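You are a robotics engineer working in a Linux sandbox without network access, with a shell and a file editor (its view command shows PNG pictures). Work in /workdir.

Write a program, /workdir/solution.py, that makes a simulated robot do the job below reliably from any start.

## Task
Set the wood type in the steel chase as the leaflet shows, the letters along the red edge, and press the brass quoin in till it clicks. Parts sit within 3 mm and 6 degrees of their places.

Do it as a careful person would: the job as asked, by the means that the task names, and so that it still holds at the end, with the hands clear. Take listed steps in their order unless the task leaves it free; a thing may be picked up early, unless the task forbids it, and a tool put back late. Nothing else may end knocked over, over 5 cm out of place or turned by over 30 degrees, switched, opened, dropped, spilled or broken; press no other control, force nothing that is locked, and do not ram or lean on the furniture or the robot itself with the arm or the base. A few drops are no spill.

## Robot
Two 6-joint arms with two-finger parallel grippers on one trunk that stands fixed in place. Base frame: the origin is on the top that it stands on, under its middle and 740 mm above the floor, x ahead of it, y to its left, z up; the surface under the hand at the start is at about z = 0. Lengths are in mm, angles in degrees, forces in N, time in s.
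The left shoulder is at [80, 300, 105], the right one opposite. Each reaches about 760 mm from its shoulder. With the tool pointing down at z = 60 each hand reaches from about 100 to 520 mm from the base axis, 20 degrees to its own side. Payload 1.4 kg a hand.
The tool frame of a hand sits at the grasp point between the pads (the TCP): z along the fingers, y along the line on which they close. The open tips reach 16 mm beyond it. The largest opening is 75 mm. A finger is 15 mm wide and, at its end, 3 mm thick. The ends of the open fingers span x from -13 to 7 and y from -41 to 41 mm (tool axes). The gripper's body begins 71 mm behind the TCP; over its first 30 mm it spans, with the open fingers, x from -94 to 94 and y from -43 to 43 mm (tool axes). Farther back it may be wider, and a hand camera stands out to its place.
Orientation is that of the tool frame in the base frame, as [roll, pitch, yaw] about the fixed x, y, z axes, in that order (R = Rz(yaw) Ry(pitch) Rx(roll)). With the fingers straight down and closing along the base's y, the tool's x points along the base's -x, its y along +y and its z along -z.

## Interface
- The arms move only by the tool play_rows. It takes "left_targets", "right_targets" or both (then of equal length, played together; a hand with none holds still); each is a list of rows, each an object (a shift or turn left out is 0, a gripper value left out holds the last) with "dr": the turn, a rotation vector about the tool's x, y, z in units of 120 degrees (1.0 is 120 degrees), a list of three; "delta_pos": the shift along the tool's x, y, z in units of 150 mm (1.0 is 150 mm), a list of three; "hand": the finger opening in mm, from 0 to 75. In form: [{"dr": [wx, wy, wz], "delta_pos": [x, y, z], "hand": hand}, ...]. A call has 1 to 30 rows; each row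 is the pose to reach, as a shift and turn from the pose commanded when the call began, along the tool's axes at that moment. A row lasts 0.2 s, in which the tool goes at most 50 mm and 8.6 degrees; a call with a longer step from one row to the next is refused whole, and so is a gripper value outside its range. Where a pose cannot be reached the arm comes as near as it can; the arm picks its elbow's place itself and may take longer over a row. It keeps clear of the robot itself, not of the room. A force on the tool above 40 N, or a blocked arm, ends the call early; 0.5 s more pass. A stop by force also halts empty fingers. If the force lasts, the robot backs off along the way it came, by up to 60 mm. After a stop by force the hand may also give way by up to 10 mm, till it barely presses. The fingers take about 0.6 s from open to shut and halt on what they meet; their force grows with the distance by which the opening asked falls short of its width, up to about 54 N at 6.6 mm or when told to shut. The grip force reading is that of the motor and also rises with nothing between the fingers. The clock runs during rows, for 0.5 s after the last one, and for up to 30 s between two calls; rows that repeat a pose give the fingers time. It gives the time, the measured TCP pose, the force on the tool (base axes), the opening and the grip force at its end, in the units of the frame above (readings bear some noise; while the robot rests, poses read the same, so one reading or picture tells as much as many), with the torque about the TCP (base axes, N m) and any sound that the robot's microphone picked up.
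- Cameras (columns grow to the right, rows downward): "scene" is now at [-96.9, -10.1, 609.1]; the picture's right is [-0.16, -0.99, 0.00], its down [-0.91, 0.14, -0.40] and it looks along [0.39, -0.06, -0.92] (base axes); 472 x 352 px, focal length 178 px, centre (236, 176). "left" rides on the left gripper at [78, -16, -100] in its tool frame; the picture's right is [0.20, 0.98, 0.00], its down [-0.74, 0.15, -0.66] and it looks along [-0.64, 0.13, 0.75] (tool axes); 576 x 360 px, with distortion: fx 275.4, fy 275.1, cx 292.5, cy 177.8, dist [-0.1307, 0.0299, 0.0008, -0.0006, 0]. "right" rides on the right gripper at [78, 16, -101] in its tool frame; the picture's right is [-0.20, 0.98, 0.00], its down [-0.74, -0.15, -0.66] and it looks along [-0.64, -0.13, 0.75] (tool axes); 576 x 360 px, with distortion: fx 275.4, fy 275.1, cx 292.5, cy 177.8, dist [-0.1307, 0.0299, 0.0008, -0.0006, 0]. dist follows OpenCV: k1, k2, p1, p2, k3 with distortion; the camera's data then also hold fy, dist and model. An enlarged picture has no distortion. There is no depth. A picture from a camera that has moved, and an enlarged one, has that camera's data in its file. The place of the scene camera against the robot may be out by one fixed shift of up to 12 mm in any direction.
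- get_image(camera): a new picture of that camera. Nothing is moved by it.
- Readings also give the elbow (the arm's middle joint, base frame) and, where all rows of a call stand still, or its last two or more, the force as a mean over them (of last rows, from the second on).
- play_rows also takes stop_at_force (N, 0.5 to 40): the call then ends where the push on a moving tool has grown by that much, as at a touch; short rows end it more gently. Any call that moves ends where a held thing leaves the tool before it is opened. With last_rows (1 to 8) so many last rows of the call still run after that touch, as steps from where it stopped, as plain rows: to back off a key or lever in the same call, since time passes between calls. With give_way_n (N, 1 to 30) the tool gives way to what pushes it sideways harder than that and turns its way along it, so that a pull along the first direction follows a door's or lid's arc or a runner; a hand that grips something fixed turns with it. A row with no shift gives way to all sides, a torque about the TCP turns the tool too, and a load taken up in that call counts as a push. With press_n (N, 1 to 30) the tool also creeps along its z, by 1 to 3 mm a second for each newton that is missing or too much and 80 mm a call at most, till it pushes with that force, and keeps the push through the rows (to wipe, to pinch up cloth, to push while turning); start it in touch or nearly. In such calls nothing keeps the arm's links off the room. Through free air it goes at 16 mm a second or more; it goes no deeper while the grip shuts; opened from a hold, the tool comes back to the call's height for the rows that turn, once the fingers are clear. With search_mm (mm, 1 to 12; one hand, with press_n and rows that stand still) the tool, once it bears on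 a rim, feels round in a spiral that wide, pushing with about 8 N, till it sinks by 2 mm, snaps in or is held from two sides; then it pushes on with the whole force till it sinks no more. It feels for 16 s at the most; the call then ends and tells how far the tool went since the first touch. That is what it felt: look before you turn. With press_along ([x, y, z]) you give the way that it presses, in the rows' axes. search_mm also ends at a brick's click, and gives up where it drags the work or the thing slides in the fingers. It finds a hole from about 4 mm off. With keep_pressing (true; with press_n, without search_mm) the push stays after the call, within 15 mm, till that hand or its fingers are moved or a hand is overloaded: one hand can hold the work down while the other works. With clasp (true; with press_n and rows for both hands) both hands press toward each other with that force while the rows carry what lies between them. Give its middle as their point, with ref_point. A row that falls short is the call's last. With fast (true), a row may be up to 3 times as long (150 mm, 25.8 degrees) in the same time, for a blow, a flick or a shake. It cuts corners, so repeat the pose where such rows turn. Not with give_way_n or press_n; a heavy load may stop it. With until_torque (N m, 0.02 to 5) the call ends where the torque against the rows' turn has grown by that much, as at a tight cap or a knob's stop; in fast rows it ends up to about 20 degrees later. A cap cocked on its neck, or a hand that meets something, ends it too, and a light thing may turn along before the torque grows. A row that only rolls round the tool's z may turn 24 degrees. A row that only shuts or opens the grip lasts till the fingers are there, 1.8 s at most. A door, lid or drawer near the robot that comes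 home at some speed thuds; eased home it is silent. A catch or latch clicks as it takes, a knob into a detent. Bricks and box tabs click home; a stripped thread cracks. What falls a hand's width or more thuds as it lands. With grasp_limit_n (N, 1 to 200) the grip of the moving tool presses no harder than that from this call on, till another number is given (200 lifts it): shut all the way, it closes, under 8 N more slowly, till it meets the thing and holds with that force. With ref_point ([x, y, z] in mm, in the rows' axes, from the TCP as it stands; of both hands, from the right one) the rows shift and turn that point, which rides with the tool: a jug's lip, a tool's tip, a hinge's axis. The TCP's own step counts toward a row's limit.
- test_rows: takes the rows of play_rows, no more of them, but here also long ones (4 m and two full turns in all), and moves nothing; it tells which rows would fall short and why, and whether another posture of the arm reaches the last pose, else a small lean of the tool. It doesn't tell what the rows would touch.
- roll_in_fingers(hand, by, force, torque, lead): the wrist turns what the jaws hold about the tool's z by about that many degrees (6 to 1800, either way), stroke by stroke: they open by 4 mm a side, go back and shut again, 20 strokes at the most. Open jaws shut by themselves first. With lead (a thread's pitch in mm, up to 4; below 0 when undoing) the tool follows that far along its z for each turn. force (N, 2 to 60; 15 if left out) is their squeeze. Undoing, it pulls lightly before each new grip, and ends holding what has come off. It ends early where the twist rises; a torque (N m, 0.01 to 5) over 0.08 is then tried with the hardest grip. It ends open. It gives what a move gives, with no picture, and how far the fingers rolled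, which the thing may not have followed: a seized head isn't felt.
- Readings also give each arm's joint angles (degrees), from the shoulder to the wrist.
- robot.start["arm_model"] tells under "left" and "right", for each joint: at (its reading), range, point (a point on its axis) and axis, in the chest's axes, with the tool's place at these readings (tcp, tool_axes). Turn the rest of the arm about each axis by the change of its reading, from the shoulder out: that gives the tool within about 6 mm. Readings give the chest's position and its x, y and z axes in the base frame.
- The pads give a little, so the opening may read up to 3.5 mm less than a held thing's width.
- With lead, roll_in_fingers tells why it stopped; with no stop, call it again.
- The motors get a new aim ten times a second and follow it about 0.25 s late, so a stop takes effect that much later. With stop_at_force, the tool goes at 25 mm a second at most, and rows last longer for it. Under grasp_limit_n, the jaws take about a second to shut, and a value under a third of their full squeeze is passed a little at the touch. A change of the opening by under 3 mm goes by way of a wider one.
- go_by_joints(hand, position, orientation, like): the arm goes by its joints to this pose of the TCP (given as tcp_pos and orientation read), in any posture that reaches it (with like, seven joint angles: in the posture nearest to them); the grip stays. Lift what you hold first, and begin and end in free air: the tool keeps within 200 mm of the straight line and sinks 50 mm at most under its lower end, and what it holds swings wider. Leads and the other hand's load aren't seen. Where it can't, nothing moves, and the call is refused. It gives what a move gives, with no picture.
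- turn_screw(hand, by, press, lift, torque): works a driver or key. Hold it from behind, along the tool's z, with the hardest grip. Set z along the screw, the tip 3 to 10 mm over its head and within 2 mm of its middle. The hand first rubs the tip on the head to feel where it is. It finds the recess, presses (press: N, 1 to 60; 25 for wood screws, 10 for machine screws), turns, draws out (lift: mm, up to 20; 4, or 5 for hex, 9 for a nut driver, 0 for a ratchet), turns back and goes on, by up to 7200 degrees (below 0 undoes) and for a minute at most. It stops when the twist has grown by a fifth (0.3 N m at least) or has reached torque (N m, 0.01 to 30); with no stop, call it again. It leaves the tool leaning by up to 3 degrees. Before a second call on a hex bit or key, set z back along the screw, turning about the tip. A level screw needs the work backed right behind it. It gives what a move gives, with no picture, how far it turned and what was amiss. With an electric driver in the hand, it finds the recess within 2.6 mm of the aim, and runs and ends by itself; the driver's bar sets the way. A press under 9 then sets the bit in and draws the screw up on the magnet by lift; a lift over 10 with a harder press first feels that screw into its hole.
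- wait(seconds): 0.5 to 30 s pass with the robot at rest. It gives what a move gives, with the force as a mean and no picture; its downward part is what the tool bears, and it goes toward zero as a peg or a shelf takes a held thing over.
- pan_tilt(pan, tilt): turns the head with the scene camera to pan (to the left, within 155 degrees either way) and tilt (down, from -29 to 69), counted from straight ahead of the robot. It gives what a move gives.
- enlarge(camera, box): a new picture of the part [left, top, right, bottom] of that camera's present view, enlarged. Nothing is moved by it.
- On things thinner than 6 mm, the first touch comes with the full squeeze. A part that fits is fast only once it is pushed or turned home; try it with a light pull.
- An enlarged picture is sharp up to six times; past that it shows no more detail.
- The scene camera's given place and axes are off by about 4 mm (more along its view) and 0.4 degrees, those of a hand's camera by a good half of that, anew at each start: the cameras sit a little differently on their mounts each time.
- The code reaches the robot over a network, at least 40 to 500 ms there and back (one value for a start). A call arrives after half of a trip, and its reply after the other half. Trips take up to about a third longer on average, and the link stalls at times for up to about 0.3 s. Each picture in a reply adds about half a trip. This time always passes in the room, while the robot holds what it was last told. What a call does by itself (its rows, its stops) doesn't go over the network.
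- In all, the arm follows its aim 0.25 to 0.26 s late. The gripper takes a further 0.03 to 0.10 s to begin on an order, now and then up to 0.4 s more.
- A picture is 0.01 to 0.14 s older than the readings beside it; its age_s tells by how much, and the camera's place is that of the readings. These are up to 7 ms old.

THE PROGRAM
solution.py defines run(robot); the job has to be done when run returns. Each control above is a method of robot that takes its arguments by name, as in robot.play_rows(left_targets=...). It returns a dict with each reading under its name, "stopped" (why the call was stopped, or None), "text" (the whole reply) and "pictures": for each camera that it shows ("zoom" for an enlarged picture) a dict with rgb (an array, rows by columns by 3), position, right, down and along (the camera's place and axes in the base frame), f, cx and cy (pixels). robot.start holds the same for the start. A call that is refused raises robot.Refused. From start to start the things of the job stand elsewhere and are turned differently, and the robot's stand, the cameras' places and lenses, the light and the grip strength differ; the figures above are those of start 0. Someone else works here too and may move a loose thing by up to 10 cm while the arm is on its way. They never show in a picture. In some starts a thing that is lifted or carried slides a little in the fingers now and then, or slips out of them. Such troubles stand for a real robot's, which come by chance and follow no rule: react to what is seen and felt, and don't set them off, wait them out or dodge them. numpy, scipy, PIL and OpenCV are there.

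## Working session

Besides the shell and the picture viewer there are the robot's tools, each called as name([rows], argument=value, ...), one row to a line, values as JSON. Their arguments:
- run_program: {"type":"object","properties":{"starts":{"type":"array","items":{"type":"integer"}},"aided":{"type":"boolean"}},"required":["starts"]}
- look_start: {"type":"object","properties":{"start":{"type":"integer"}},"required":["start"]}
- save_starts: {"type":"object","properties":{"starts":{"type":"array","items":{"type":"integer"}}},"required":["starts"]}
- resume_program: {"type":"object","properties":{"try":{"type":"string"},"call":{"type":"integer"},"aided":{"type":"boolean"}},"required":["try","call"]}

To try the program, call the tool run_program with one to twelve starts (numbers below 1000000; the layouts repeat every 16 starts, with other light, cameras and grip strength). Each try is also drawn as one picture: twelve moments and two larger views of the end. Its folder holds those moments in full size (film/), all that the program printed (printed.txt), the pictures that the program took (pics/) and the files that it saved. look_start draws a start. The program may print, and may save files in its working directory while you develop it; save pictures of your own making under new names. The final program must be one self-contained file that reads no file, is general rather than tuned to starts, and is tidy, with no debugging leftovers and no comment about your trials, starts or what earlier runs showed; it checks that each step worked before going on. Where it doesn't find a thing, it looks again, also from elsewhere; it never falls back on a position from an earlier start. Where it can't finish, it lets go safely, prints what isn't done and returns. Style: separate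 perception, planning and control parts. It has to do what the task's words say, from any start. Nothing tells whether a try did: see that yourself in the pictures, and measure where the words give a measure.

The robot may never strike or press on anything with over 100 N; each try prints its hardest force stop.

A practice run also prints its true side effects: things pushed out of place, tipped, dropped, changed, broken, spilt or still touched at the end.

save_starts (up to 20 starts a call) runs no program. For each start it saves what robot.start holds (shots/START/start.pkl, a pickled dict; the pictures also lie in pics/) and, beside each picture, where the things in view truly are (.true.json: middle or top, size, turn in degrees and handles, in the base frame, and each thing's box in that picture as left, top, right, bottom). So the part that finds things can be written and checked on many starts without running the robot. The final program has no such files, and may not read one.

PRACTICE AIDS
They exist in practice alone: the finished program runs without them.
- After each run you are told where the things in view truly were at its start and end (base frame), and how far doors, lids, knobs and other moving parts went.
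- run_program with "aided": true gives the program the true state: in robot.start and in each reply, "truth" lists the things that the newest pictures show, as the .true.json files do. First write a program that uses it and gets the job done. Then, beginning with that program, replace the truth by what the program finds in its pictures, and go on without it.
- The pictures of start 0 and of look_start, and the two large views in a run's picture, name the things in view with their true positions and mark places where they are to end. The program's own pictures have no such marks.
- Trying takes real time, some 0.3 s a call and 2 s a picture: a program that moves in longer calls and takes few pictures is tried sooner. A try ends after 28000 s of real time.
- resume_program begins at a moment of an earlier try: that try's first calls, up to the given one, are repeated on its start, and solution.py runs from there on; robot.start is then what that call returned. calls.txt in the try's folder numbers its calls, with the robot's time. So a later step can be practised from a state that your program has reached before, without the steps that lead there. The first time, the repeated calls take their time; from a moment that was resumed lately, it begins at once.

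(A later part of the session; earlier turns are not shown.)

```bash
cd /workdir && cat src/head* src/p0_geometry* src/p1_things*
```

```text
import itertools
import math
from collections import Counter
from contextlib import suppress
from dataclasses import dataclass, field, replace
from functools import cached_property, lru_cache, partial

import cv2
import numpy as np
from numpy.linalg import norm
from scipy.optimize import linprog
from scipy.spatial import cKDTree
from scipy.spatial.transform import Rotation
# ======================================================================================
# Geometry: poses are 4 x 4 matrices, lengths mm, angles degrees
# ======================================================================================

EX, EY, EZ = np.eye(3)
BALL = np.array([np.divide(way, norm(way)) for way in itertools.product((-1, 0, 1), repeat=3) if any(way)])
HALF_TURN = np.diag([-1.0, -1, 1, 1])


def pose_of(position=(0, 0, 0), rotation=None):
    pose = np.eye(4)
    pose[:3, 3] = position
    if rotation is not None:
        pose[:3, :3] = rotation
    return pose


def turn(vector):
    """Rotation matrix of a rotation vector in degrees."""
    return cv2.Rodrigues(np.radians(np.asarray(vector, float)))[0]


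def turn_vector(rotation):
    return Rotation.from_matrix(rotation).as_rotvec(degrees=True)


def inverse(pose):
    return pose_of(-pose[:3, :3].T @ pose[:3, 3], pose[:3, :3].T)


def apply(pose, points):
    return np.asarray(points, float) @ pose[:3, :3].T + pose[:3, 3]


def shifted(pose, shift):
    return pose_of(pose[:3, 3] + shift, pose[:3, :3])


def nudged(pose, step):
    """The pose shifted by step[:3] and turned about its own origin by step[3:], in outer axes."""
    return pose_of(pose[:3, 3] + step[:3], turn(step[3:]) @ pose[:3, :3])


def step_between(start, end):
    """The step that nudges start into end."""
    return np.r_[end[:3, 3] - start[:3, 3], turn_vector(end[:3, :3] @ start[:3, :3].T)]


def gap_between(start, end):
    """Distance and angle between two poses."""
    step = step_between(start, end)
    return norm(step[:3]), norm(step[3:])


def line(start, end, distance, angle):
    """Poses from start (left out) to end, at most that distance and angle apart."""
    step = step_between(start, end)
    count = math.ceil(max(norm(step[:3]) / distance, norm(step[3:]) / angle, 1))
    return [nudged(start, step * k / count) for k in range(1, count)] + [end]


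def unit(vectors):
    return vectors / np.maximum(norm(vectors, axis=-1, keepdims=True), 1e-9)


def angle_about(axis, start, end):
    """The turn about axis that brings start closest to end."""
    (a, b, c), (d, e, f), (g, h, i) = axis, start, end
    sine = a * (e * i - f * h) + b * (f * g - d * i) + c * (d * h - e * g)
    return math.degrees(math.atan2(sine, start @ end - (axis @ start) * (axis @ end)))


def turn_onto(start, end):
    """The least rotation that takes the direction start to the direction end."""
    axis = unit(np.cross(start, end))
    return turn(axis * angle_about(axis, start, end))


def upright(heading):
    """The tool's axes with the fingers down and its x at that heading."""
    return turn(EZ * heading) @ np.diag([1.0, -1, -1])


def raster(*ticks):
    return np.array(list(itertools.product(*ticks)), float)


def box_corners(low, high):
    return raster(*zip(low, high))


def cylinder(radius, height):
    """Points round the top of an upright cylinder about the origin."""
    return np.array([turn(EZ * angle) @ [radius, 0, height] for angle in range(0, 360, 20)])


def spread(sizes, frame=None):
    """Information matrix of a step with independent errors of these sizes, along the axes of a frame."""
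    axes = np.eye(6) if frame is None else np.kron(np.eye(2), frame[:3, :3])
    return axes @ np.diag(1 / np.square(np.asarray(sizes, float))) @ axes.T
# ======================================================================================
# The things of the job
# ======================================================================================
# A thing's own frame has its origin under its middle. As it lies in the finished forme,
# x points to the robot's right, y to the red edge and z up.

GRID = 10.0                         # pitch of the lines on the mat
MAT_SIZE, MAT_TOP = np.array([300.0, 800.0]), 6.0
TABLE = (-20, -750), (500, 750)     # the area in which things are looked for
LEAFLET_GAP, LEAFLET_SLOPE = 18, 2.8    # the leaflet stands behind the mat and leans back
STAND = [cylinder(62, 48), cylinder(46, 120), cylinder(31, 700),    # the scene camera's pole
         box_corners([20, 195, 0], [100, 405, 4]), box_corners([20, -405, 0], [100, -195, 4])]     # the arms' plates
OPENING = np.array([121.0, 89.0])   # the inside of the chase
WALL, FLOOR = 12.0, 3.0             # heights of its bars and of its floor
RELIEF = 3.0                        # how far a glyph stands out of its block

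# Outlines of the glyphs as seen on the blocks, in tenths of a mm
GLYPHS = {
    "O": "83,0 79,38 68,70 50,96 27,112 0,118 -27,112 -50,96 -68,70 -79,38 -83,0 -79,-38 -68,-70 -50,-96 "
         "-27,-112 0,-118 27,-112 50,-96 68,-70 79,-38 / 45,0 43,25 37,44 28,59 16,68 0,71 -16,68 -28,59 "
         "-37,44 -43,25 -45,0 -43,-25 -37,-44 -28,-59 -16,-68 0,-71 16,-68 28,-59 37,-44 43,-25",
    "bat": "-156,-21 -156,-27 -132,-13 -122,-15 -113,-22 -102,-54 -80,-36 -63,-40 -58,-45 -46,-74 -31,-64 "
           "-17,-82 -5,-89 5,-89 12,-86 29,-66 33,-66 46,-74 58,-45 75,-36 80,-36 102,-54 112,-24 127,-13 "
           "156,-26 138,54 95,85 89,81 60,43 37,27 34,30 35,49 30,85 9,56 -9,56 -29,86 -35,48 -34,30 -36,28 "
           "-55,39 -89,83 -95,85 -138,54",
    "S": "-8,-120 -22,-117 -39,-110 -48,-102 -57,-91 -65,-76 -68,-66 -70,-52 -68,-31 -60,-12 -47,3 -29,14 7,31 "
         "18,39 23,49 22,61 12,74 1,75 -6,72 -12,67 -16,55 -19,51 -64,51 -62,76 -57,87 -42,105 -19,117 -5,120 "
         "11,120 22,118 36,112 48,104 61,89 67,75 70,58 69,32 65,20 58,9 49,-1 34,-10 -4,-27 -18,-38 -22,-48 "
         "-21,-61 -12,-72 3,-74 11,-72 17,-66 21,-58 25,-48 70,-48 70,-59 66,-74 55,-94 44,-106 34,-112 17,-118 "
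         "7,-120",
    "Y": "94,118 44,117 4,27 0,23 -10,38 -45,116 -95,115 -25,-37 -23,-112 -21,-117 24,-116 24,-45 26,-36 "
         "96,115",
    "pumpkin": "-93,50 -107,43 -119,29 -130,2 -133,-25 -131,-45 -118,-78 -104,-92 -87,-97 -85,-94 -96,-66 -101,-31 "
               "-97,14 -85,45 -86,50 / 86,51 85,46 97,18 102,-20 99,-62 86,-95 92,-98 107,-91 124,-69 132,-43 "
               "133,-11 126,17 115,36 104,46 / -53,63 -68,54 -84,33 -93,1 -95,-24 -91,-59 -80,-88 -60,-106 -43,-110 "
               "-31,-105 -29,-100 -41,-54 -42,-6 -38,24 -28,56 -37,62 / 45,64 37,62 29,56 37,28 42,-6 41,-61 31,-105"
               " 42,-110 52,-110 63,-105 73,-95 85,-72 92,-41 93,-7 85,27 74,48 62,59 / -3,69 -20,54 -29,33 -34,8 "
               "-36,-35 -31,-72 -23,-95 -10,-111 -5,-114 4,-114 16,-104 22,-93 33,-55 36,-27 33,15 26,40 14,61 5,68 "
               "/ -7,114 -14,88 -14,78 14,78 15,87 10,112 7,115",
    "word": "-174,-54 -180,-66 -191,-68 -194,-65 -179,-53 / 58,-51 58,-60 52,-67 46,-69 39,-65 42,-60 / -192,-22 "
            "-181,-36 -181,-40 -190,-50 -197,-52 -199,-50 -199,-37 -196,-25 / 39,-21 44,-23 53,-38 46,-48 36,-52 "
            "34,-50 34,-35 / -147,-7 -142,-5 -135,-9 -127,-17 -118,-33 -123,-34 -136,-25 -145,-16 / 66,36 65,26 "
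            "71,20 82,19 87,23 87,30 81,37 69,38 / -52,40 -47,36 -44,25 -50,31 / -243,-38 -229,-57 -216,-63 "
            "-204,-76 -194,-80 -173,-78 -159,-63 -143,-74 -128,-79 -107,-77 -93,-63 -73,-74 -59,-73 -53,-69 "
            "-50,-63 -50,-51 -55,-34 -55,-26 -52,-23 -46,-24 -39,-32 -20,-72 -14,-77 -9,-77 -5,-73 2,-57 16,-63 "
            "27,-75 40,-80 60,-77 73,-63 91,-73 103,-75 115,-70 122,-56 133,-57 142,-53 146,-48 149,-48 171,-73 "
            "179,-77 190,-77 196,-71 201,-60 216,-73 227,-76 239,-68 243,-55 236,-22 225,-7 217,-8 215,-11 "
            "226,-47 225,-59 219,-61 211,-53 195,-27 190,-12 181,-8 176,-15 181,-41 181,-60 177,-62 158,-39 "
            "150,-22 148,-8 143,-1 135,0 130,-6 135,-26 135,-41 131,-47 125,-47 117,-38 112,-23 101,-5 94,1 88,2 "
            "83,-2 83,-6 103,-48 103,-59 98,-63 92,-63 80,-54 69,-36 55,-25 41,-3 39,8 34,13 27,11 26,-6 17,-31 "
            "15,-49 11,-51 5,-47 -4,-33 -17,8 -38,52 -53,73 -63,79 -69,76 -72,68 -66,39 -47,5 -27,-15 -23,-28 "
            "-25,-30 -34,-18 -49,-6 -61,-5 -68,-8 -74,-16 -76,-27 -67,-57 -70,-63 -77,-62 -92,-47 -102,-26 "
            "-119,-6 -133,3 -144,6 -153,5 -160,0 -160,-19 -145,-37 -130,-45 -116,-48 -112,-52 -113,-62 -119,-67 "
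            "-133,-67 -147,-59 -158,-48 -163,-37 -171,-32 -187,-13 -193,5 -200,13 -206,10 -206,-4 -216,-35 "
            "-217,-51 -223,-52 -238,-36",
    "K": "-84,116 -10,1 -88,-116 -33,-116 28,-28 36,-22 39,-42 41,-116 86,-117 88,-115 87,116 50,117 41,115 "
         "39,35 36,21 15,46 -33,116",
    "P": "-17,69 -8,73 18,73 26,70 28,16 25,13 -4,11 -13,13 -22,20 -28,34 -28,51 -25,60 / -34,112 -47,105 "
         "-59,94 -73,65 -75,33 -73,19 -66,2 -50,-17 -33,-27 -15,-32 24,-34 28,-38 31,-116 71,-117 74,-115 "
         "75,-76 74,115 72,117 -10,117",
}


@dataclass
class Edges:
    """Points along the edges of a thing."""
    points: np.ndarray
    tangents: np.ndarray    # on a glyph, the ink lies to their left
    faces: np.ndarray       # normals of the two faces that meet there
    inked: np.ndarray       # whether they belong to the glyph

    @staticmethod
    def of_line(start, end, faces, inked, spacing):
        count = max(round(norm(end - start) / spacing), 1)
        points = start + np.outer((np.arange(count) + 0.5) / count, end - start)
        return Edges(points, np.tile(unit(end - start), (count, 1)), np.tile(faces, (count, 1, 1)),
                     np.full(count, inked))

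    @staticmethod
    def of_bar(width, section, spacing):
        """A bar along x, whose cross-section has these corners (y, z), counter-clockwise."""
        corners = np.c_[np.zeros(len(section)), section]
        nexts, half = np.roll(corners, -1, 0), EX * width / 2
        faces = unit(np.cross(nexts - corners, EX))
        lines = []
        for start, end, face, before in zip(corners, nexts, faces, np.roll(faces, 1, 0)):
            lines.append(Edges.of_line(start - half, start + half, [face, before], False, spacing))
            lines += [Edges.of_line(start + way * half, end + way * half, [face, way * EX], False, spacing) for way in (1, -1)]
        return Edges.joined(lines)

    @staticmethod
    def of_box(width, depth, height, spacing):
        return Edges.of_bar(width, np.array([[-0.5, 0], [0.5, 0], [0.5, 1], [-0.5, 1]]) * [depth, height], spacing)

    @staticmethod
    def joined(pieces):
        return Edges(*(np.concatenate(column) for column in zip(*(vars(piece).values() for piece in pieces))))

    def only(self, chosen):
        return Edges(*(column[chosen] for column in vars(self).values()))

    def at(self, pose):
        return Edges(apply(pose, self.points), self.tangents @ pose[:3, :3].T, self.faces @ pose[:3, :3].T, self.inked)

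    def facing(self, eye):
        """How squarely each of the two faces is turned to the eye."""
        return (self.faces * unit(eye - self.points)[:, None]).sum(2)


class Kind:
    """A kind of thing: a box, which may bear a glyph."""

    def __init__(self, name, width, depth, height, reversible=False):
        self.name, self.width, self.depth, self.body = name, width, depth, height
        self.reversible = reversible        # the same after half a turn
        self.outlines = [np.array([pair.split(",") for pair in outline.split()], float) / 10
                         for outline in GLYPHS[name].split("/")] if name in GLYPHS else []
        self.is_block = bool(self.outlines)
        self.height = height + RELIEF * self.is_block
        self.low = np.array([-width / 2, -depth / 2, 0])
        self.high = np.array([width / 2, depth / 2, self.height])
        self.middle = EZ * height / 2
        self.solids = [(self.low, np.r_[self.high[:2], height])]

    def ink(self, points):
        """Which points of the face (x, y) lie on the glyph."""
        within = [[cv2.pointPolygonTest(outline.astype(np.float32), (x, y), False) > 0 for x, y in points.tolist()]
                  for outline in self.outlines]
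        return np.sum(within, 0) % 2 == 1

    @cached_property
    def edges(self):
        pieces = [Edges.of_box(self.width, self.depth, self.body, 2.5)]
        for outline in self.outlines:
            corners = np.c_[outline, np.full(len(outline), self.height)]
            line = Edges.joined([Edges.of_line(start, end, [EZ, EZ], True, 1.8)
                                 for start, end in zip(corners, np.roll(corners, -1, 0))])
            if self.ink((line.points + 0.15 * np.cross(EZ, line.tangents))[:, :2]).mean() < 0.5:
                line.tangents = -line.tangents
            pieces.append(line)
        return Edges.joined(pieces)

    @cached_property
    def face(self):
        """A raster of points over the glyph's plane, and how much of each is ink."""
        x, y = np.meshgrid(*(np.arange(-half + 0.5, half, 0.25) for half in self.high[:2]))
        ink = self.ink(np.c_[x.ravel(), y.ravel()]).reshape(x.shape).astype(np.float32)
        points = np.dstack([x, y, np.full(x.shape, self.height)])
        return points[::2, ::2], cv2.GaussianBlur(ink, (0, 0), 1.2)[::2, ::2]


class Chase(Kind):
    """The steel frame; only the rims of its top face are sharp enough to go by."""

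    def __init__(self, width, depth):
        super().__init__("chase", width, depth, WALL)
        (left, near, _), (right, far, _), (x, y) = self.low, self.high, OPENING / 2
        self.solids = [(np.array([a, b, 0]), np.array([c, d, WALL])) for a, b, c, d in (
            (left, near, -x, far), (x, near, right, far), (left, near, right, -y), (left, y, right, far))]
        self.solids.append((self.low, np.array([right, far, FLOOR])))

    @cached_property
    def edges(self):
        height = WALL - 1.2     # below their bevels
        rims = Edges.joined([Edges.of_box(*sides, height, 4) for sides in ((self.width, self.depth), OPENING + 0.8)])
        return rims.only(rims.points[:, 2] > height - 0.1)


class Quoin(Kind):
    """A bar with a dark slit along its top, and a foot that tapers."""

    TAPER, FOOT = 5.5, 7.0

    @cached_property
    def edges(self):
        half = [(self.FOOT / 2, 0), (self.depth / 2, self.TAPER), (self.depth / 2, self.height)]
        return Edges.of_bar(self.width, half + [(-y, z) for y, z in half[::-1]], 2.5)


CHASE = Chase(147, 115)
Y, K, P, S = (Kind(name, width, 28, 20) for name, width in (("Y", 23), ("K", 21.5), ("P", 18.5), ("S", 17)))
O = Kind("O", 20, 28, 20, reversible=True)
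BAT, WORD, PUMPKIN = (Kind(name, width, 30, 20) for name, width in (("bat", 36), ("word", 53), ("pumpkin", 31)))
STRIP = Kind("strip", 120, 8, 18, reversible=True)
QUOIN = Quoin("quoin", 120, 14, 20, reversible=True)

# The leaflet's forme, row by row from the red edge and from left to right
FORME = [[Y, K, O, O, P, S], [STRIP], [BAT, WORD, PUMPKIN], [STRIP], [QUOIN]]
PARTS = list(itertools.chain(*FORME))


@dataclass
class Slot:
    """A place in the forme; its pose is in the chase's frame."""
    kind: Kind
    row: int
    pose: np.ndarray
    ends_row: bool

    def offset(self, part, chase):
        """The step from the slot to a part, in the chase's axes."""
        pose = inverse(chase.pose) @ part.pose
        return step_between(self.pose, pose @ HALF_TURN if self.kind.reversible and pose[0, 0] < 0 else pose)

    def lag(self, part, chase):
        """How far a part has yet to be pushed toward the red edge; None unless it stands ready for that."""
        x, y, z, *lean, yaw = self.offset(part, chase)
        level = z < 12 and norm(lean) < 9 if self.kind is QUOIN else z < 2.5 and norm(lean) < 4.5
        if level and -2.5 < x < (2.5 if self.ends_row else 6) and -16 < y < 3 and abs(yaw) < 9:
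            return self.kind.width / 2 * math.radians(max(abs(yaw) - 0.7, 0)) - y
        return None

    def holds(self, part, chase):
        """Whether a part is down on the floor, and so near that the rows behind it press it home."""
        lag = self.lag(part, chase)
        return lag is not None and lag < 5 and self.offset(part, chase)[2] < 2.5

    def overhang(self, part, chase):
        """How far a strip that stands in its row lies to the right, where one end rides on a bar; else 0."""
        x, y, z, roll, slope, yaw = self.offset(part, chase)
        in_row = self.kind is STRIP and -16 < y < 3 and 2.5 < z < 8 and max(abs(roll), abs(yaw)) < 9
        return -math.copysign(max(abs(x), 1), slope) if in_row and abs(slope) > 2.5 else 0


def forme_slots():
    slots, far = [], OPENING[1] / 2
    for index, row in enumerate(FORME):
        left = -OPENING[0] / 2
        for count, kind in enumerate(row, 1):
            slots.append(Slot(kind, index, pose_of([left + kind.width / 2, far - kind.depth / 2, FLOOR]), count == len(row)))
            left += kind.width
        far -= row[0].depth
    return slots


SLOTS = forme_slots()

# The hand, in tool axes. A finger's cross-sections: z, how far back it reaches along x, its thickness
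TIP = 16.0
FINGER = [(TIP, -5.5, 3.3), (-6, -27, 7.3), (-46, -62, 24), (-72, -62, 24)]
FINGER_FRONT = 6.8
APEX = np.array([5.5, 1.75, 15.3])      # the point of a closed finger, as its camera sees it
HAND_BODY = box_corners([-94, -52, -110], [12, 52, -68])


def hand_hulls(opening):
    """Convex pieces that make up the hand."""
    sections = [box_corners([back, opening / 2, z], [FINGER_FRONT, opening / 2 + thick, z]) for z, back, thick in FINGER]
    pieces = [np.vstack(sections[:2]), np.vstack(sections[1:])]
    return [piece * [1, side, 1] for piece in pieces for side in (1, -1)] + [HAND_BODY]
```

```bash
cd /workdir && cat src/p2_view* 
```

```text
# ======================================================================================
# Perception: pictures, and where they were taken
# ======================================================================================

MAT_TONE = np.array([-0.4, 2.5, 0.0])


class View:
    """A picture with its lens and the pose of its camera."""

    def __init__(self, picture):
        self.rgb = picture["rgb"]
        self.size = np.array(self.rgb.shape[1::-1])
        self.focal = np.array([picture["f"], picture.get("fy", picture["f"])])
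        self.centre = np.array([picture["cx"], picture["cy"]]) - 0.5
        self.distortion = np.array(picture.get("dist", np.zeros(5)), float)
        axes = np.array([picture["right"], picture["down"], picture["along"]], float).T
        self.pose = pose_of(picture["position"], Rotation.from_matrix(axes).as_matrix())
        self.clear = np.pad(np.ones(self.size[::-1] - 4, bool), 2)

    @property
    def eye(self):
        return self.pose[:3, 3]

    def _bend(self, flat):
        k1, k2, p1, p2, k3 = self.distortion
        x, y = flat[..., 0], flat[..., 1]
        r2 = np.minimum(x * x + y * y, 3)
        gain = r2 * (k1 + r2 * (k2 + r2 * k3))
        return np.stack([x * gain + 2 * p1 * x * y + p2 * (r2 + 2 * x * x),
                         y * gain + 2 * p2 * x * y + p1 * (r2 + 2 * y * y)], -1)

    def project(self, points):
        local = (np.asarray(points, float) - self.eye) @ self.pose[:3, :3]
        flat = local[..., :2] / np.maximum(local[..., 2:], 1)
        if self.distortion.any():
            flat = flat + self._bend(flat)
        return flat * self.focal + self.centre

    def rays(self, pixels):
        """Directions of pixels in the camera's own axes."""
        bent = flat = (np.asarray(pixels, float) - self.centre) / self.focal
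        for _ in range(10 if self.distortion.any() else 0):
            flat = bent - self._bend(flat)
        return np.concatenate([flat, np.ones_like(flat[..., :1])], -1)

    def on_level(self, pixels, height):
        """Where the rays of pixels meet the level plane at that height."""
        rays = self.rays(pixels) @ self.pose[:3, :3].T
        return self.eye + rays * (height - self.eye[2]) / np.minimum(rays[..., 2:], -1e-3)

    def shows(self, pixels):
        """Which pixels lie in the picture and aren't hidden by the robot."""
        columns, rows = np.moveaxis(np.clip(np.round(pixels), 0, self.size - 1).astype(int), -1, 0)
        return self.clear[rows, columns]

    def hide(self, points):
        """Marks the hull of these points as blocked from sight."""
        corners = np.clip(self.project(points), -9000, 9000).astype(np.int32)
        self.clear = cv2.fillConvexPoly(self.clear.astype(np.uint8), cv2.convexHull(corners), 0) > 0

    def scale(self, point):
        """Pixels per mm at that point."""
        return self.focal[0] / max((point - self.eye) @ self.pose[:3, 2], 1)

    @cached_property
    def colours(self):
        return cv2.GaussianBlur(self.rgb.astype(np.float32), (0, 0), 0.7)

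    @cached_property
    def raw_tones(self):
        return np.log(self.colours + 15) @ np.float32([[1, 0.17, 0.5], [0, 0.17, -1], [-1, 0.17, 0.5]])

    @cached_property
    def cast(self):
        """The colour cast, as judged by the mat."""
        few = self.raw_tones[::3, ::3].reshape(-1, 3)
        cool = few[(few[:, 0] < -0.12) & (few[:, 1] > 2.1)]
        return np.float32((np.median(cool, 0) - MAT_TONE) * [1, 0, 1]) if len(cool) > 0.02 * len(few) else 0

    @cached_property
    def tones(self):
        """Warmth, lightness and purpleness."""
        return self.raw_tones - self.cast

    @cached_property
    def blue(self):
        return is_blue(self.tones)


def match_exposure(tiles, whole):
    """Gives enlarged parts of a picture the exposure of the whole."""
    for tile in tiles:
        small = cv2.resize(tile.rgb, (40, 30), interpolation=cv2.INTER_AREA)
        pixels = (np.dstack(np.meshgrid(np.arange(40), np.arange(30))) + 0.5) * tile.size / [40, 30]
        wanted = sample(whole.colours, tile.rays(pixels)[..., :2] * whole.focal + whole.centre)
        fair = np.maximum(small, wanted).max(2) < 235
        if fair.sum() > 20:
            tile.rgb = tile.rgb * np.float32(wanted[fair].mean(0) / small[fair].mean(0))


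def top_view(views, low, high, height, scale):
    """Views from one eye, pieced together as a picture of the level area from low to high."""
    eye = views[0].eye
    columns, rows = ((np.array(high) - low)[::-1] * scale).astype(int)
    top = View({"rgb": np.zeros((rows, columns, 3), np.float32), "f": (eye[2] - height) * scale,
                "cx": (high[1] - eye[1]) * scale, "cy": (high[0] - eye[0]) * scale,
                "position": eye, "right": -EY, "down": -EX, "along": -EZ})
    ground = top.on_level(np.dstack(np.meshgrid(np.arange(columns), np.arange(rows))), height)
    shown = np.zeros((rows, columns), bool)
    for view in views:
        corners = view.size * box_corners([0, 0], [1, 1])
        reached = np.clip(top.project(view.on_level(corners, height)), 0, top.size).astype(int)
        (left, upper), (right, lower) = (reached.min(0), reached.max(0)) if len(views) > 1 else ((0, 0), top.size)
        if left < right and upper < lower:
            area = np.s_[upper:lower, left:right]
            pixels = view.project(ground[area])
            taken = view.shows(pixels)
            painted = taken | ~shown[area] & ((pixels >= 0) & (pixels < view.size)).all(2)
            top.rgb[area][painted] = sample(view.rgb, pixels)[painted]
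            shown[area] |= taken
    top.clear &= shown
    return top


def sample(image, pixels):
    """The image's values at these (rows x columns x 2) pixel positions."""
    pixels = np.asarray(pixels, np.float32)
    return cv2.remap(image, pixels[..., 0], pixels[..., 1], cv2.INTER_LINEAR,
                     borderMode=cv2.BORDER_REPLICATE)


def is_blue(tones):
    return tones[..., 0] < MAT_TONE[0] / 2


def finger_point(view, y):
    """The point of the finger that ends near this y, in a view that is posed in tool axes."""
    ys, zs = np.arange(y - 12, y + 12, 0.1), np.arange(2, 32, 0.1)
    pixels = view.project(np.stack(np.broadcast_arrays(APEX[0], ys[None], zs[:, None]), -1))
    light = sample(view.colours[..., 2], pixels)
    dark = light < (np.percentile(light, 2) + np.median(light[-80:])) / 2
    if not dark[0].any():
        return None
    patches = cv2.connectedComponents(np.uint8(dark))[1]
    finger = patches == np.bincount(patches[0][dark[0]]).argmax()
    last = np.flatnonzero(np.r_[99, finger.sum(1)] > 12)[-1] - 1
    beyond = is_blue(sample(view.tones, pixels))[last + 5:]
    if last < 30 or finger[last - 20].sum() > 75 or not beyond.size or beyond.mean() < 0.9:
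        return None
    return np.array([APEX[0], ys[np.nonzero(finger[last - 6:last])[1]].mean(), zs[last]])


def mount_from_fingers(view, opening):
    """The camera's pose in the tool frame, shifted till the open fingers show where they are."""
    apart = opening + 2 * APEX[1]
    points = [finger_point(view, side * apart / 2) for side in (-1, 1)]
    if any(point is None for point in points):
        return None
    rays = unit(np.array(points) - view.eye)
    lengths, misfit, _, _ = np.linalg.lstsq(rays.T * [-1, 1], apart * EY, rcond=None)
    shift = APEX * [1, 0, 1] - view.eye - lengths @ rays / 2
    return shifted(view.pose, shift) if misfit[0] < 1.5 and norm(shift) < 10 else None


def grid_lines(view):
    """Rays to points on the mat's light lines, and the planes through the eye that hold them."""
    image = cv2.GaussianBlur(view.rgb.astype(np.float32), (0, 0), 1.0)
    on_mat = cv2.erode((view.blue & view.clear).astype(np.uint8), np.ones((7, 7)), borderValue=0) > 0
    grey = np.log(image.mean(2) + 5)
    gx, gy, gxx, gyy, gxy = (cv2.Sobel(grey, cv2.CV_32F, dx, dy, scale=2 ** (dx + dy) / 16)
                             for dx, dy in ((1, 0), (0, 1), (2, 0), (0, 2), (1, 1)))
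    root = np.hypot((gxx - gyy) / 2, gxy)
    across, along = (gxx + gyy) / 2 - root, (gxx + gyy) / 2 + root
    angle = np.arctan2(cv2.GaussianBlur(-gxy, (0, 0), 1.5), cv2.GaussianBlur((gyy - gxx) / 2, (0, 0), 1.5)) / 2
    offset = -(gx * np.cos(angle) + gy * np.sin(angle)) / np.minimum(across, -1e-6)
    found = on_mat & (across < -0.006) & (np.abs(offset) < 0.6) & (np.abs(along) < -0.5 * across)
    normals = np.stack([np.cos(angle[found]), np.sin(angle[found])], 1)
    pixels = np.argwhere(found)[:, ::-1] + offset[found][:, None] * normals
    if len(pixels) < 50:
        return np.zeros((0, 3)), np.zeros((0, 3))
    tangents, tree = normals[:, ::-1] * [-1, 1], cKDTree(pixels)
    for span in (4, 9):
        (miss_a, a), (miss_b, b) = tree.query(pixels + span * tangents), tree.query(pixels - span * tangents)
        met = np.maximum(miss_a, miss_b) < 1.3
        tangents = np.where(met[:, None], unit(pixels[a] - pixels[b]), tangents)
    rays = view.rays(pixels[met])
    return rays, unit(np.cross(rays, view.rays((pixels + tangents)[met])))


def square_to_grid(rotation, planes):
    """Turns the camera till the lines run along the axes; tells for each line the axis it crosses."""
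    for tolerance in (0.15, 0.1, 0.07, 0.05, 0.03, 0.02, 0.02, 0.02):
        normals = planes @ rotation.T
        crosses = (np.abs(normals[:, 1]) > np.abs(normals[:, 0])).astype(int)
        directions = np.eye(3)[1 - crosses]
        misfit = (normals * directions).sum(1)
        slope = np.cross(normals, directions)
        weighted = slope.T / (1 + (misfit / tolerance) ** 2) ** 2
        rotation = turn(np.degrees(-np.linalg.solve(weighted @ slope + 0.05 * np.eye(3), weighted @ misfit))) @ rotation
    return rotation, crosses, np.abs(misfit) < 0.08


def grid_guesses(rotation, eye, rays, crosses):
    """Camera poses near this one at which the lines fall into step with the grid, best first."""
    few = slice(None, None, len(rays) // 500 + 1)
    rays, crosses = rays[few], crosses[few]
    heights = eye[2] + np.arange(-18, 18.1, 0.4)
    guesses = []
    for lean in itertools.product((-0.5, 0, 0.5), repeat=2):
        leaned = turn(np.r_[lean, 0] * min(1, 200 / eye[2])) @ rotation
        flat = rays @ leaned.T
        flat = flat[:, :2] / -flat[:, 2:]
        weight = np.exp(-((flat - np.median(flat, 0)) ** 2).sum(1) / 0.6)
        beat = np.stack([np.exp(2j * np.pi / GRID * np.outer(heights, flat[crosses == k, k]).astype(np.float32))
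                         @ weight[crosses == k] for k in (0, 1)], 1)
        best = np.abs(beat).sum(1).argmax()
        position = np.r_[-np.angle(beat[best]) * GRID / (2 * np.pi), heights[best]]
        guesses.append((np.abs(beat[best]).sum(), pose_of(position, leaned)))
    return [pose for _, pose in sorted(guesses, key=lambda guess: -guess[0])]


def lock_to_grid(camera, rays, crosses, focal):
    """Refines a camera pose on the grid; gives it with its information and the share of lines met."""
    axes = np.eye(3)[crosses]
    for tolerance in (3, 2, 1.5, 1, 0.7, 0.5, 0.4, 0.4):
        world = rays @ camera[:3, :3].T
        reach = (world * axes).sum(1) / -world[:, 2]
        gradient = camera[2, 3] * (axes + reach[:, None] * EZ) / -world[:, 2:]
        mm_per_pixel = norm(gradient, axis=1) / focal
        misfit = ((camera[crosses, 3] + camera[2, 3] * reach + GRID / 2) % GRID - GRID / 2) / mm_per_pixel
        slope = np.c_[axes[:, :2], reach, np.radians(np.cross(world, gradient))] / mm_per_pixel[:, None]
        weighted = slope.T / (1 + (misfit / tolerance) ** 2) ** 2
        information = weighted @ slope + 1e-3 * np.eye(6)
        camera = nudged(camera, -np.linalg.solve(information, weighted @ misfit))
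    share = min(np.mean(np.abs(misfit[crosses == k]) < 0.8) for k in (0, 1))
    return camera, information, share


def locate_on_grid(views, grid):
    """The true pose of the camera that took these views, to the nearest grid cell of its given
    pose; None where too little of the mat shows. grid is the frame of a crossing of lines."""
    rays, planes = (np.vstack(each) for each in zip(*map(grid_lines, views)))
    given = inverse(grid) @ views[0].pose
    below = (rays @ given[:3, :3].T)[:, 2] < -0.4 * norm(rays, axis=1)
    few = slice(None, None, int(below.sum()) // 12000 + 1)
    rays, planes = rays[below][few], planes[below][few]
    if len(rays) < 400:
        return None
    rotation, crosses, straight = square_to_grid(given[:3, :3], planes)
    rays, crosses = rays[straight], crosses[straight]
    if min(np.sum(crosses == 0), np.sum(crosses == 1)) < 120:
        return None
    for guess in grid_guesses(rotation, given[:3, 3], rays, crosses)[:4]:
        camera, information, share = lock_to_grid(guess, rays, crosses, views[0].focal[0])
        if share > 0.8 and np.linalg.inv(information)[2, 2] < 0.5 ** 2:
            middle = np.median(rays, 0)
            spots = [pose[:3, 3] - pose[:3, :3] @ middle * pose[2, 3] / (pose[2, :3] @ middle)
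                     for pose in (given, camera)]
            return grid @ shifted(camera, np.round((spots[0] - spots[1]) / GRID) * GRID)
    return None


@dataclass
class Mat:
    """The cutting mat; its pose is that of the middle of its top, where two lines cross."""
    pose: np.ndarray

    def inset(self, points):
        """How far inside the mat's border points lie."""
        return (MAT_SIZE / 2 - np.abs(apply(inverse(self.pose), points)[..., :2])).min(-1)

    @property
    def corners(self):
        return apply(self.pose, box_corners([*-MAT_SIZE / 2, 0], [*MAT_SIZE / 2, 0]))

    def borders_near(self, point, reach):
        """The outward directions of the borders within reach of a point."""
        local = apply(inverse(self.pose), point)
        inset = MAT_SIZE / 2 - np.abs(local[:2])
        return [self.pose[:3, k] * np.sign(local[k]) for k in (0, 1) if abs(inset[k]) < reach and inset.min() > -reach]


def sight_mat(whole):
    """Roughly the pose of the mat in a whole picture of the table; None where it doesn't show."""
    rough = top_view([whole], *TABLE, MAT_TOP, 0.25)
    blue = cv2.morphologyEx((rough.blue & rough.clear).astype(np.uint8), cv2.MORPH_OPEN, np.ones((7, 7)))
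    if blue.sum() < 2000:
        return None
    spots = rough.on_level(np.argwhere(blue)[:, ::-1], MAT_TOP)
    middle, _, angle = cv2.minAreaRect(spots[:, :2].astype(np.float32))
    return pose_of([*middle, MAT_TOP], turn(EZ * ((angle + 45) % 90 - 45)))


def find_mat(whole, tiles, grid):
    """The mat that was sighted at the pose grid, from a whole picture and its enlarged tiles.
    These views get their true pose."""
    camera = locate_on_grid(tiles, grid)
    if camera is None:
        return None
    central = whole.project(grid[:3, 3])
    whole.pose = camera
    drift = grid[:3, 3] - whole.on_level(central, MAT_TOP)
    grid, camera = shifted(grid, drift), shifted(camera, drift)
    for view in (whole, *tiles):
        view.pose = camera
    fine = top_view(tiles, *TABLE, MAT_TOP, 0.5)
    cells = np.dstack(np.meshgrid(np.arange(-30, 30) + 0.5, np.arange(-65, 65) + 0.5, [0], indexing="ij"))
    pixels = fine.project(apply(grid, GRID * cells))
    votes = (np.where(is_blue(sample(fine.tones, pixels)), 1, -0.3) * fine.shows(pixels)).astype(np.float32)
    cover = cv2.matchTemplate(votes, np.ones((MAT_SIZE / GRID).astype(int), np.float32), cv2.TM_CCORR)
    corner = GRID * (cells[np.unravel_index(cover.argmax(), cover.shape)][:2] - 0.5)
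    return Mat(grid @ pose_of([*(corner + MAT_SIZE / 2), 0]))
```

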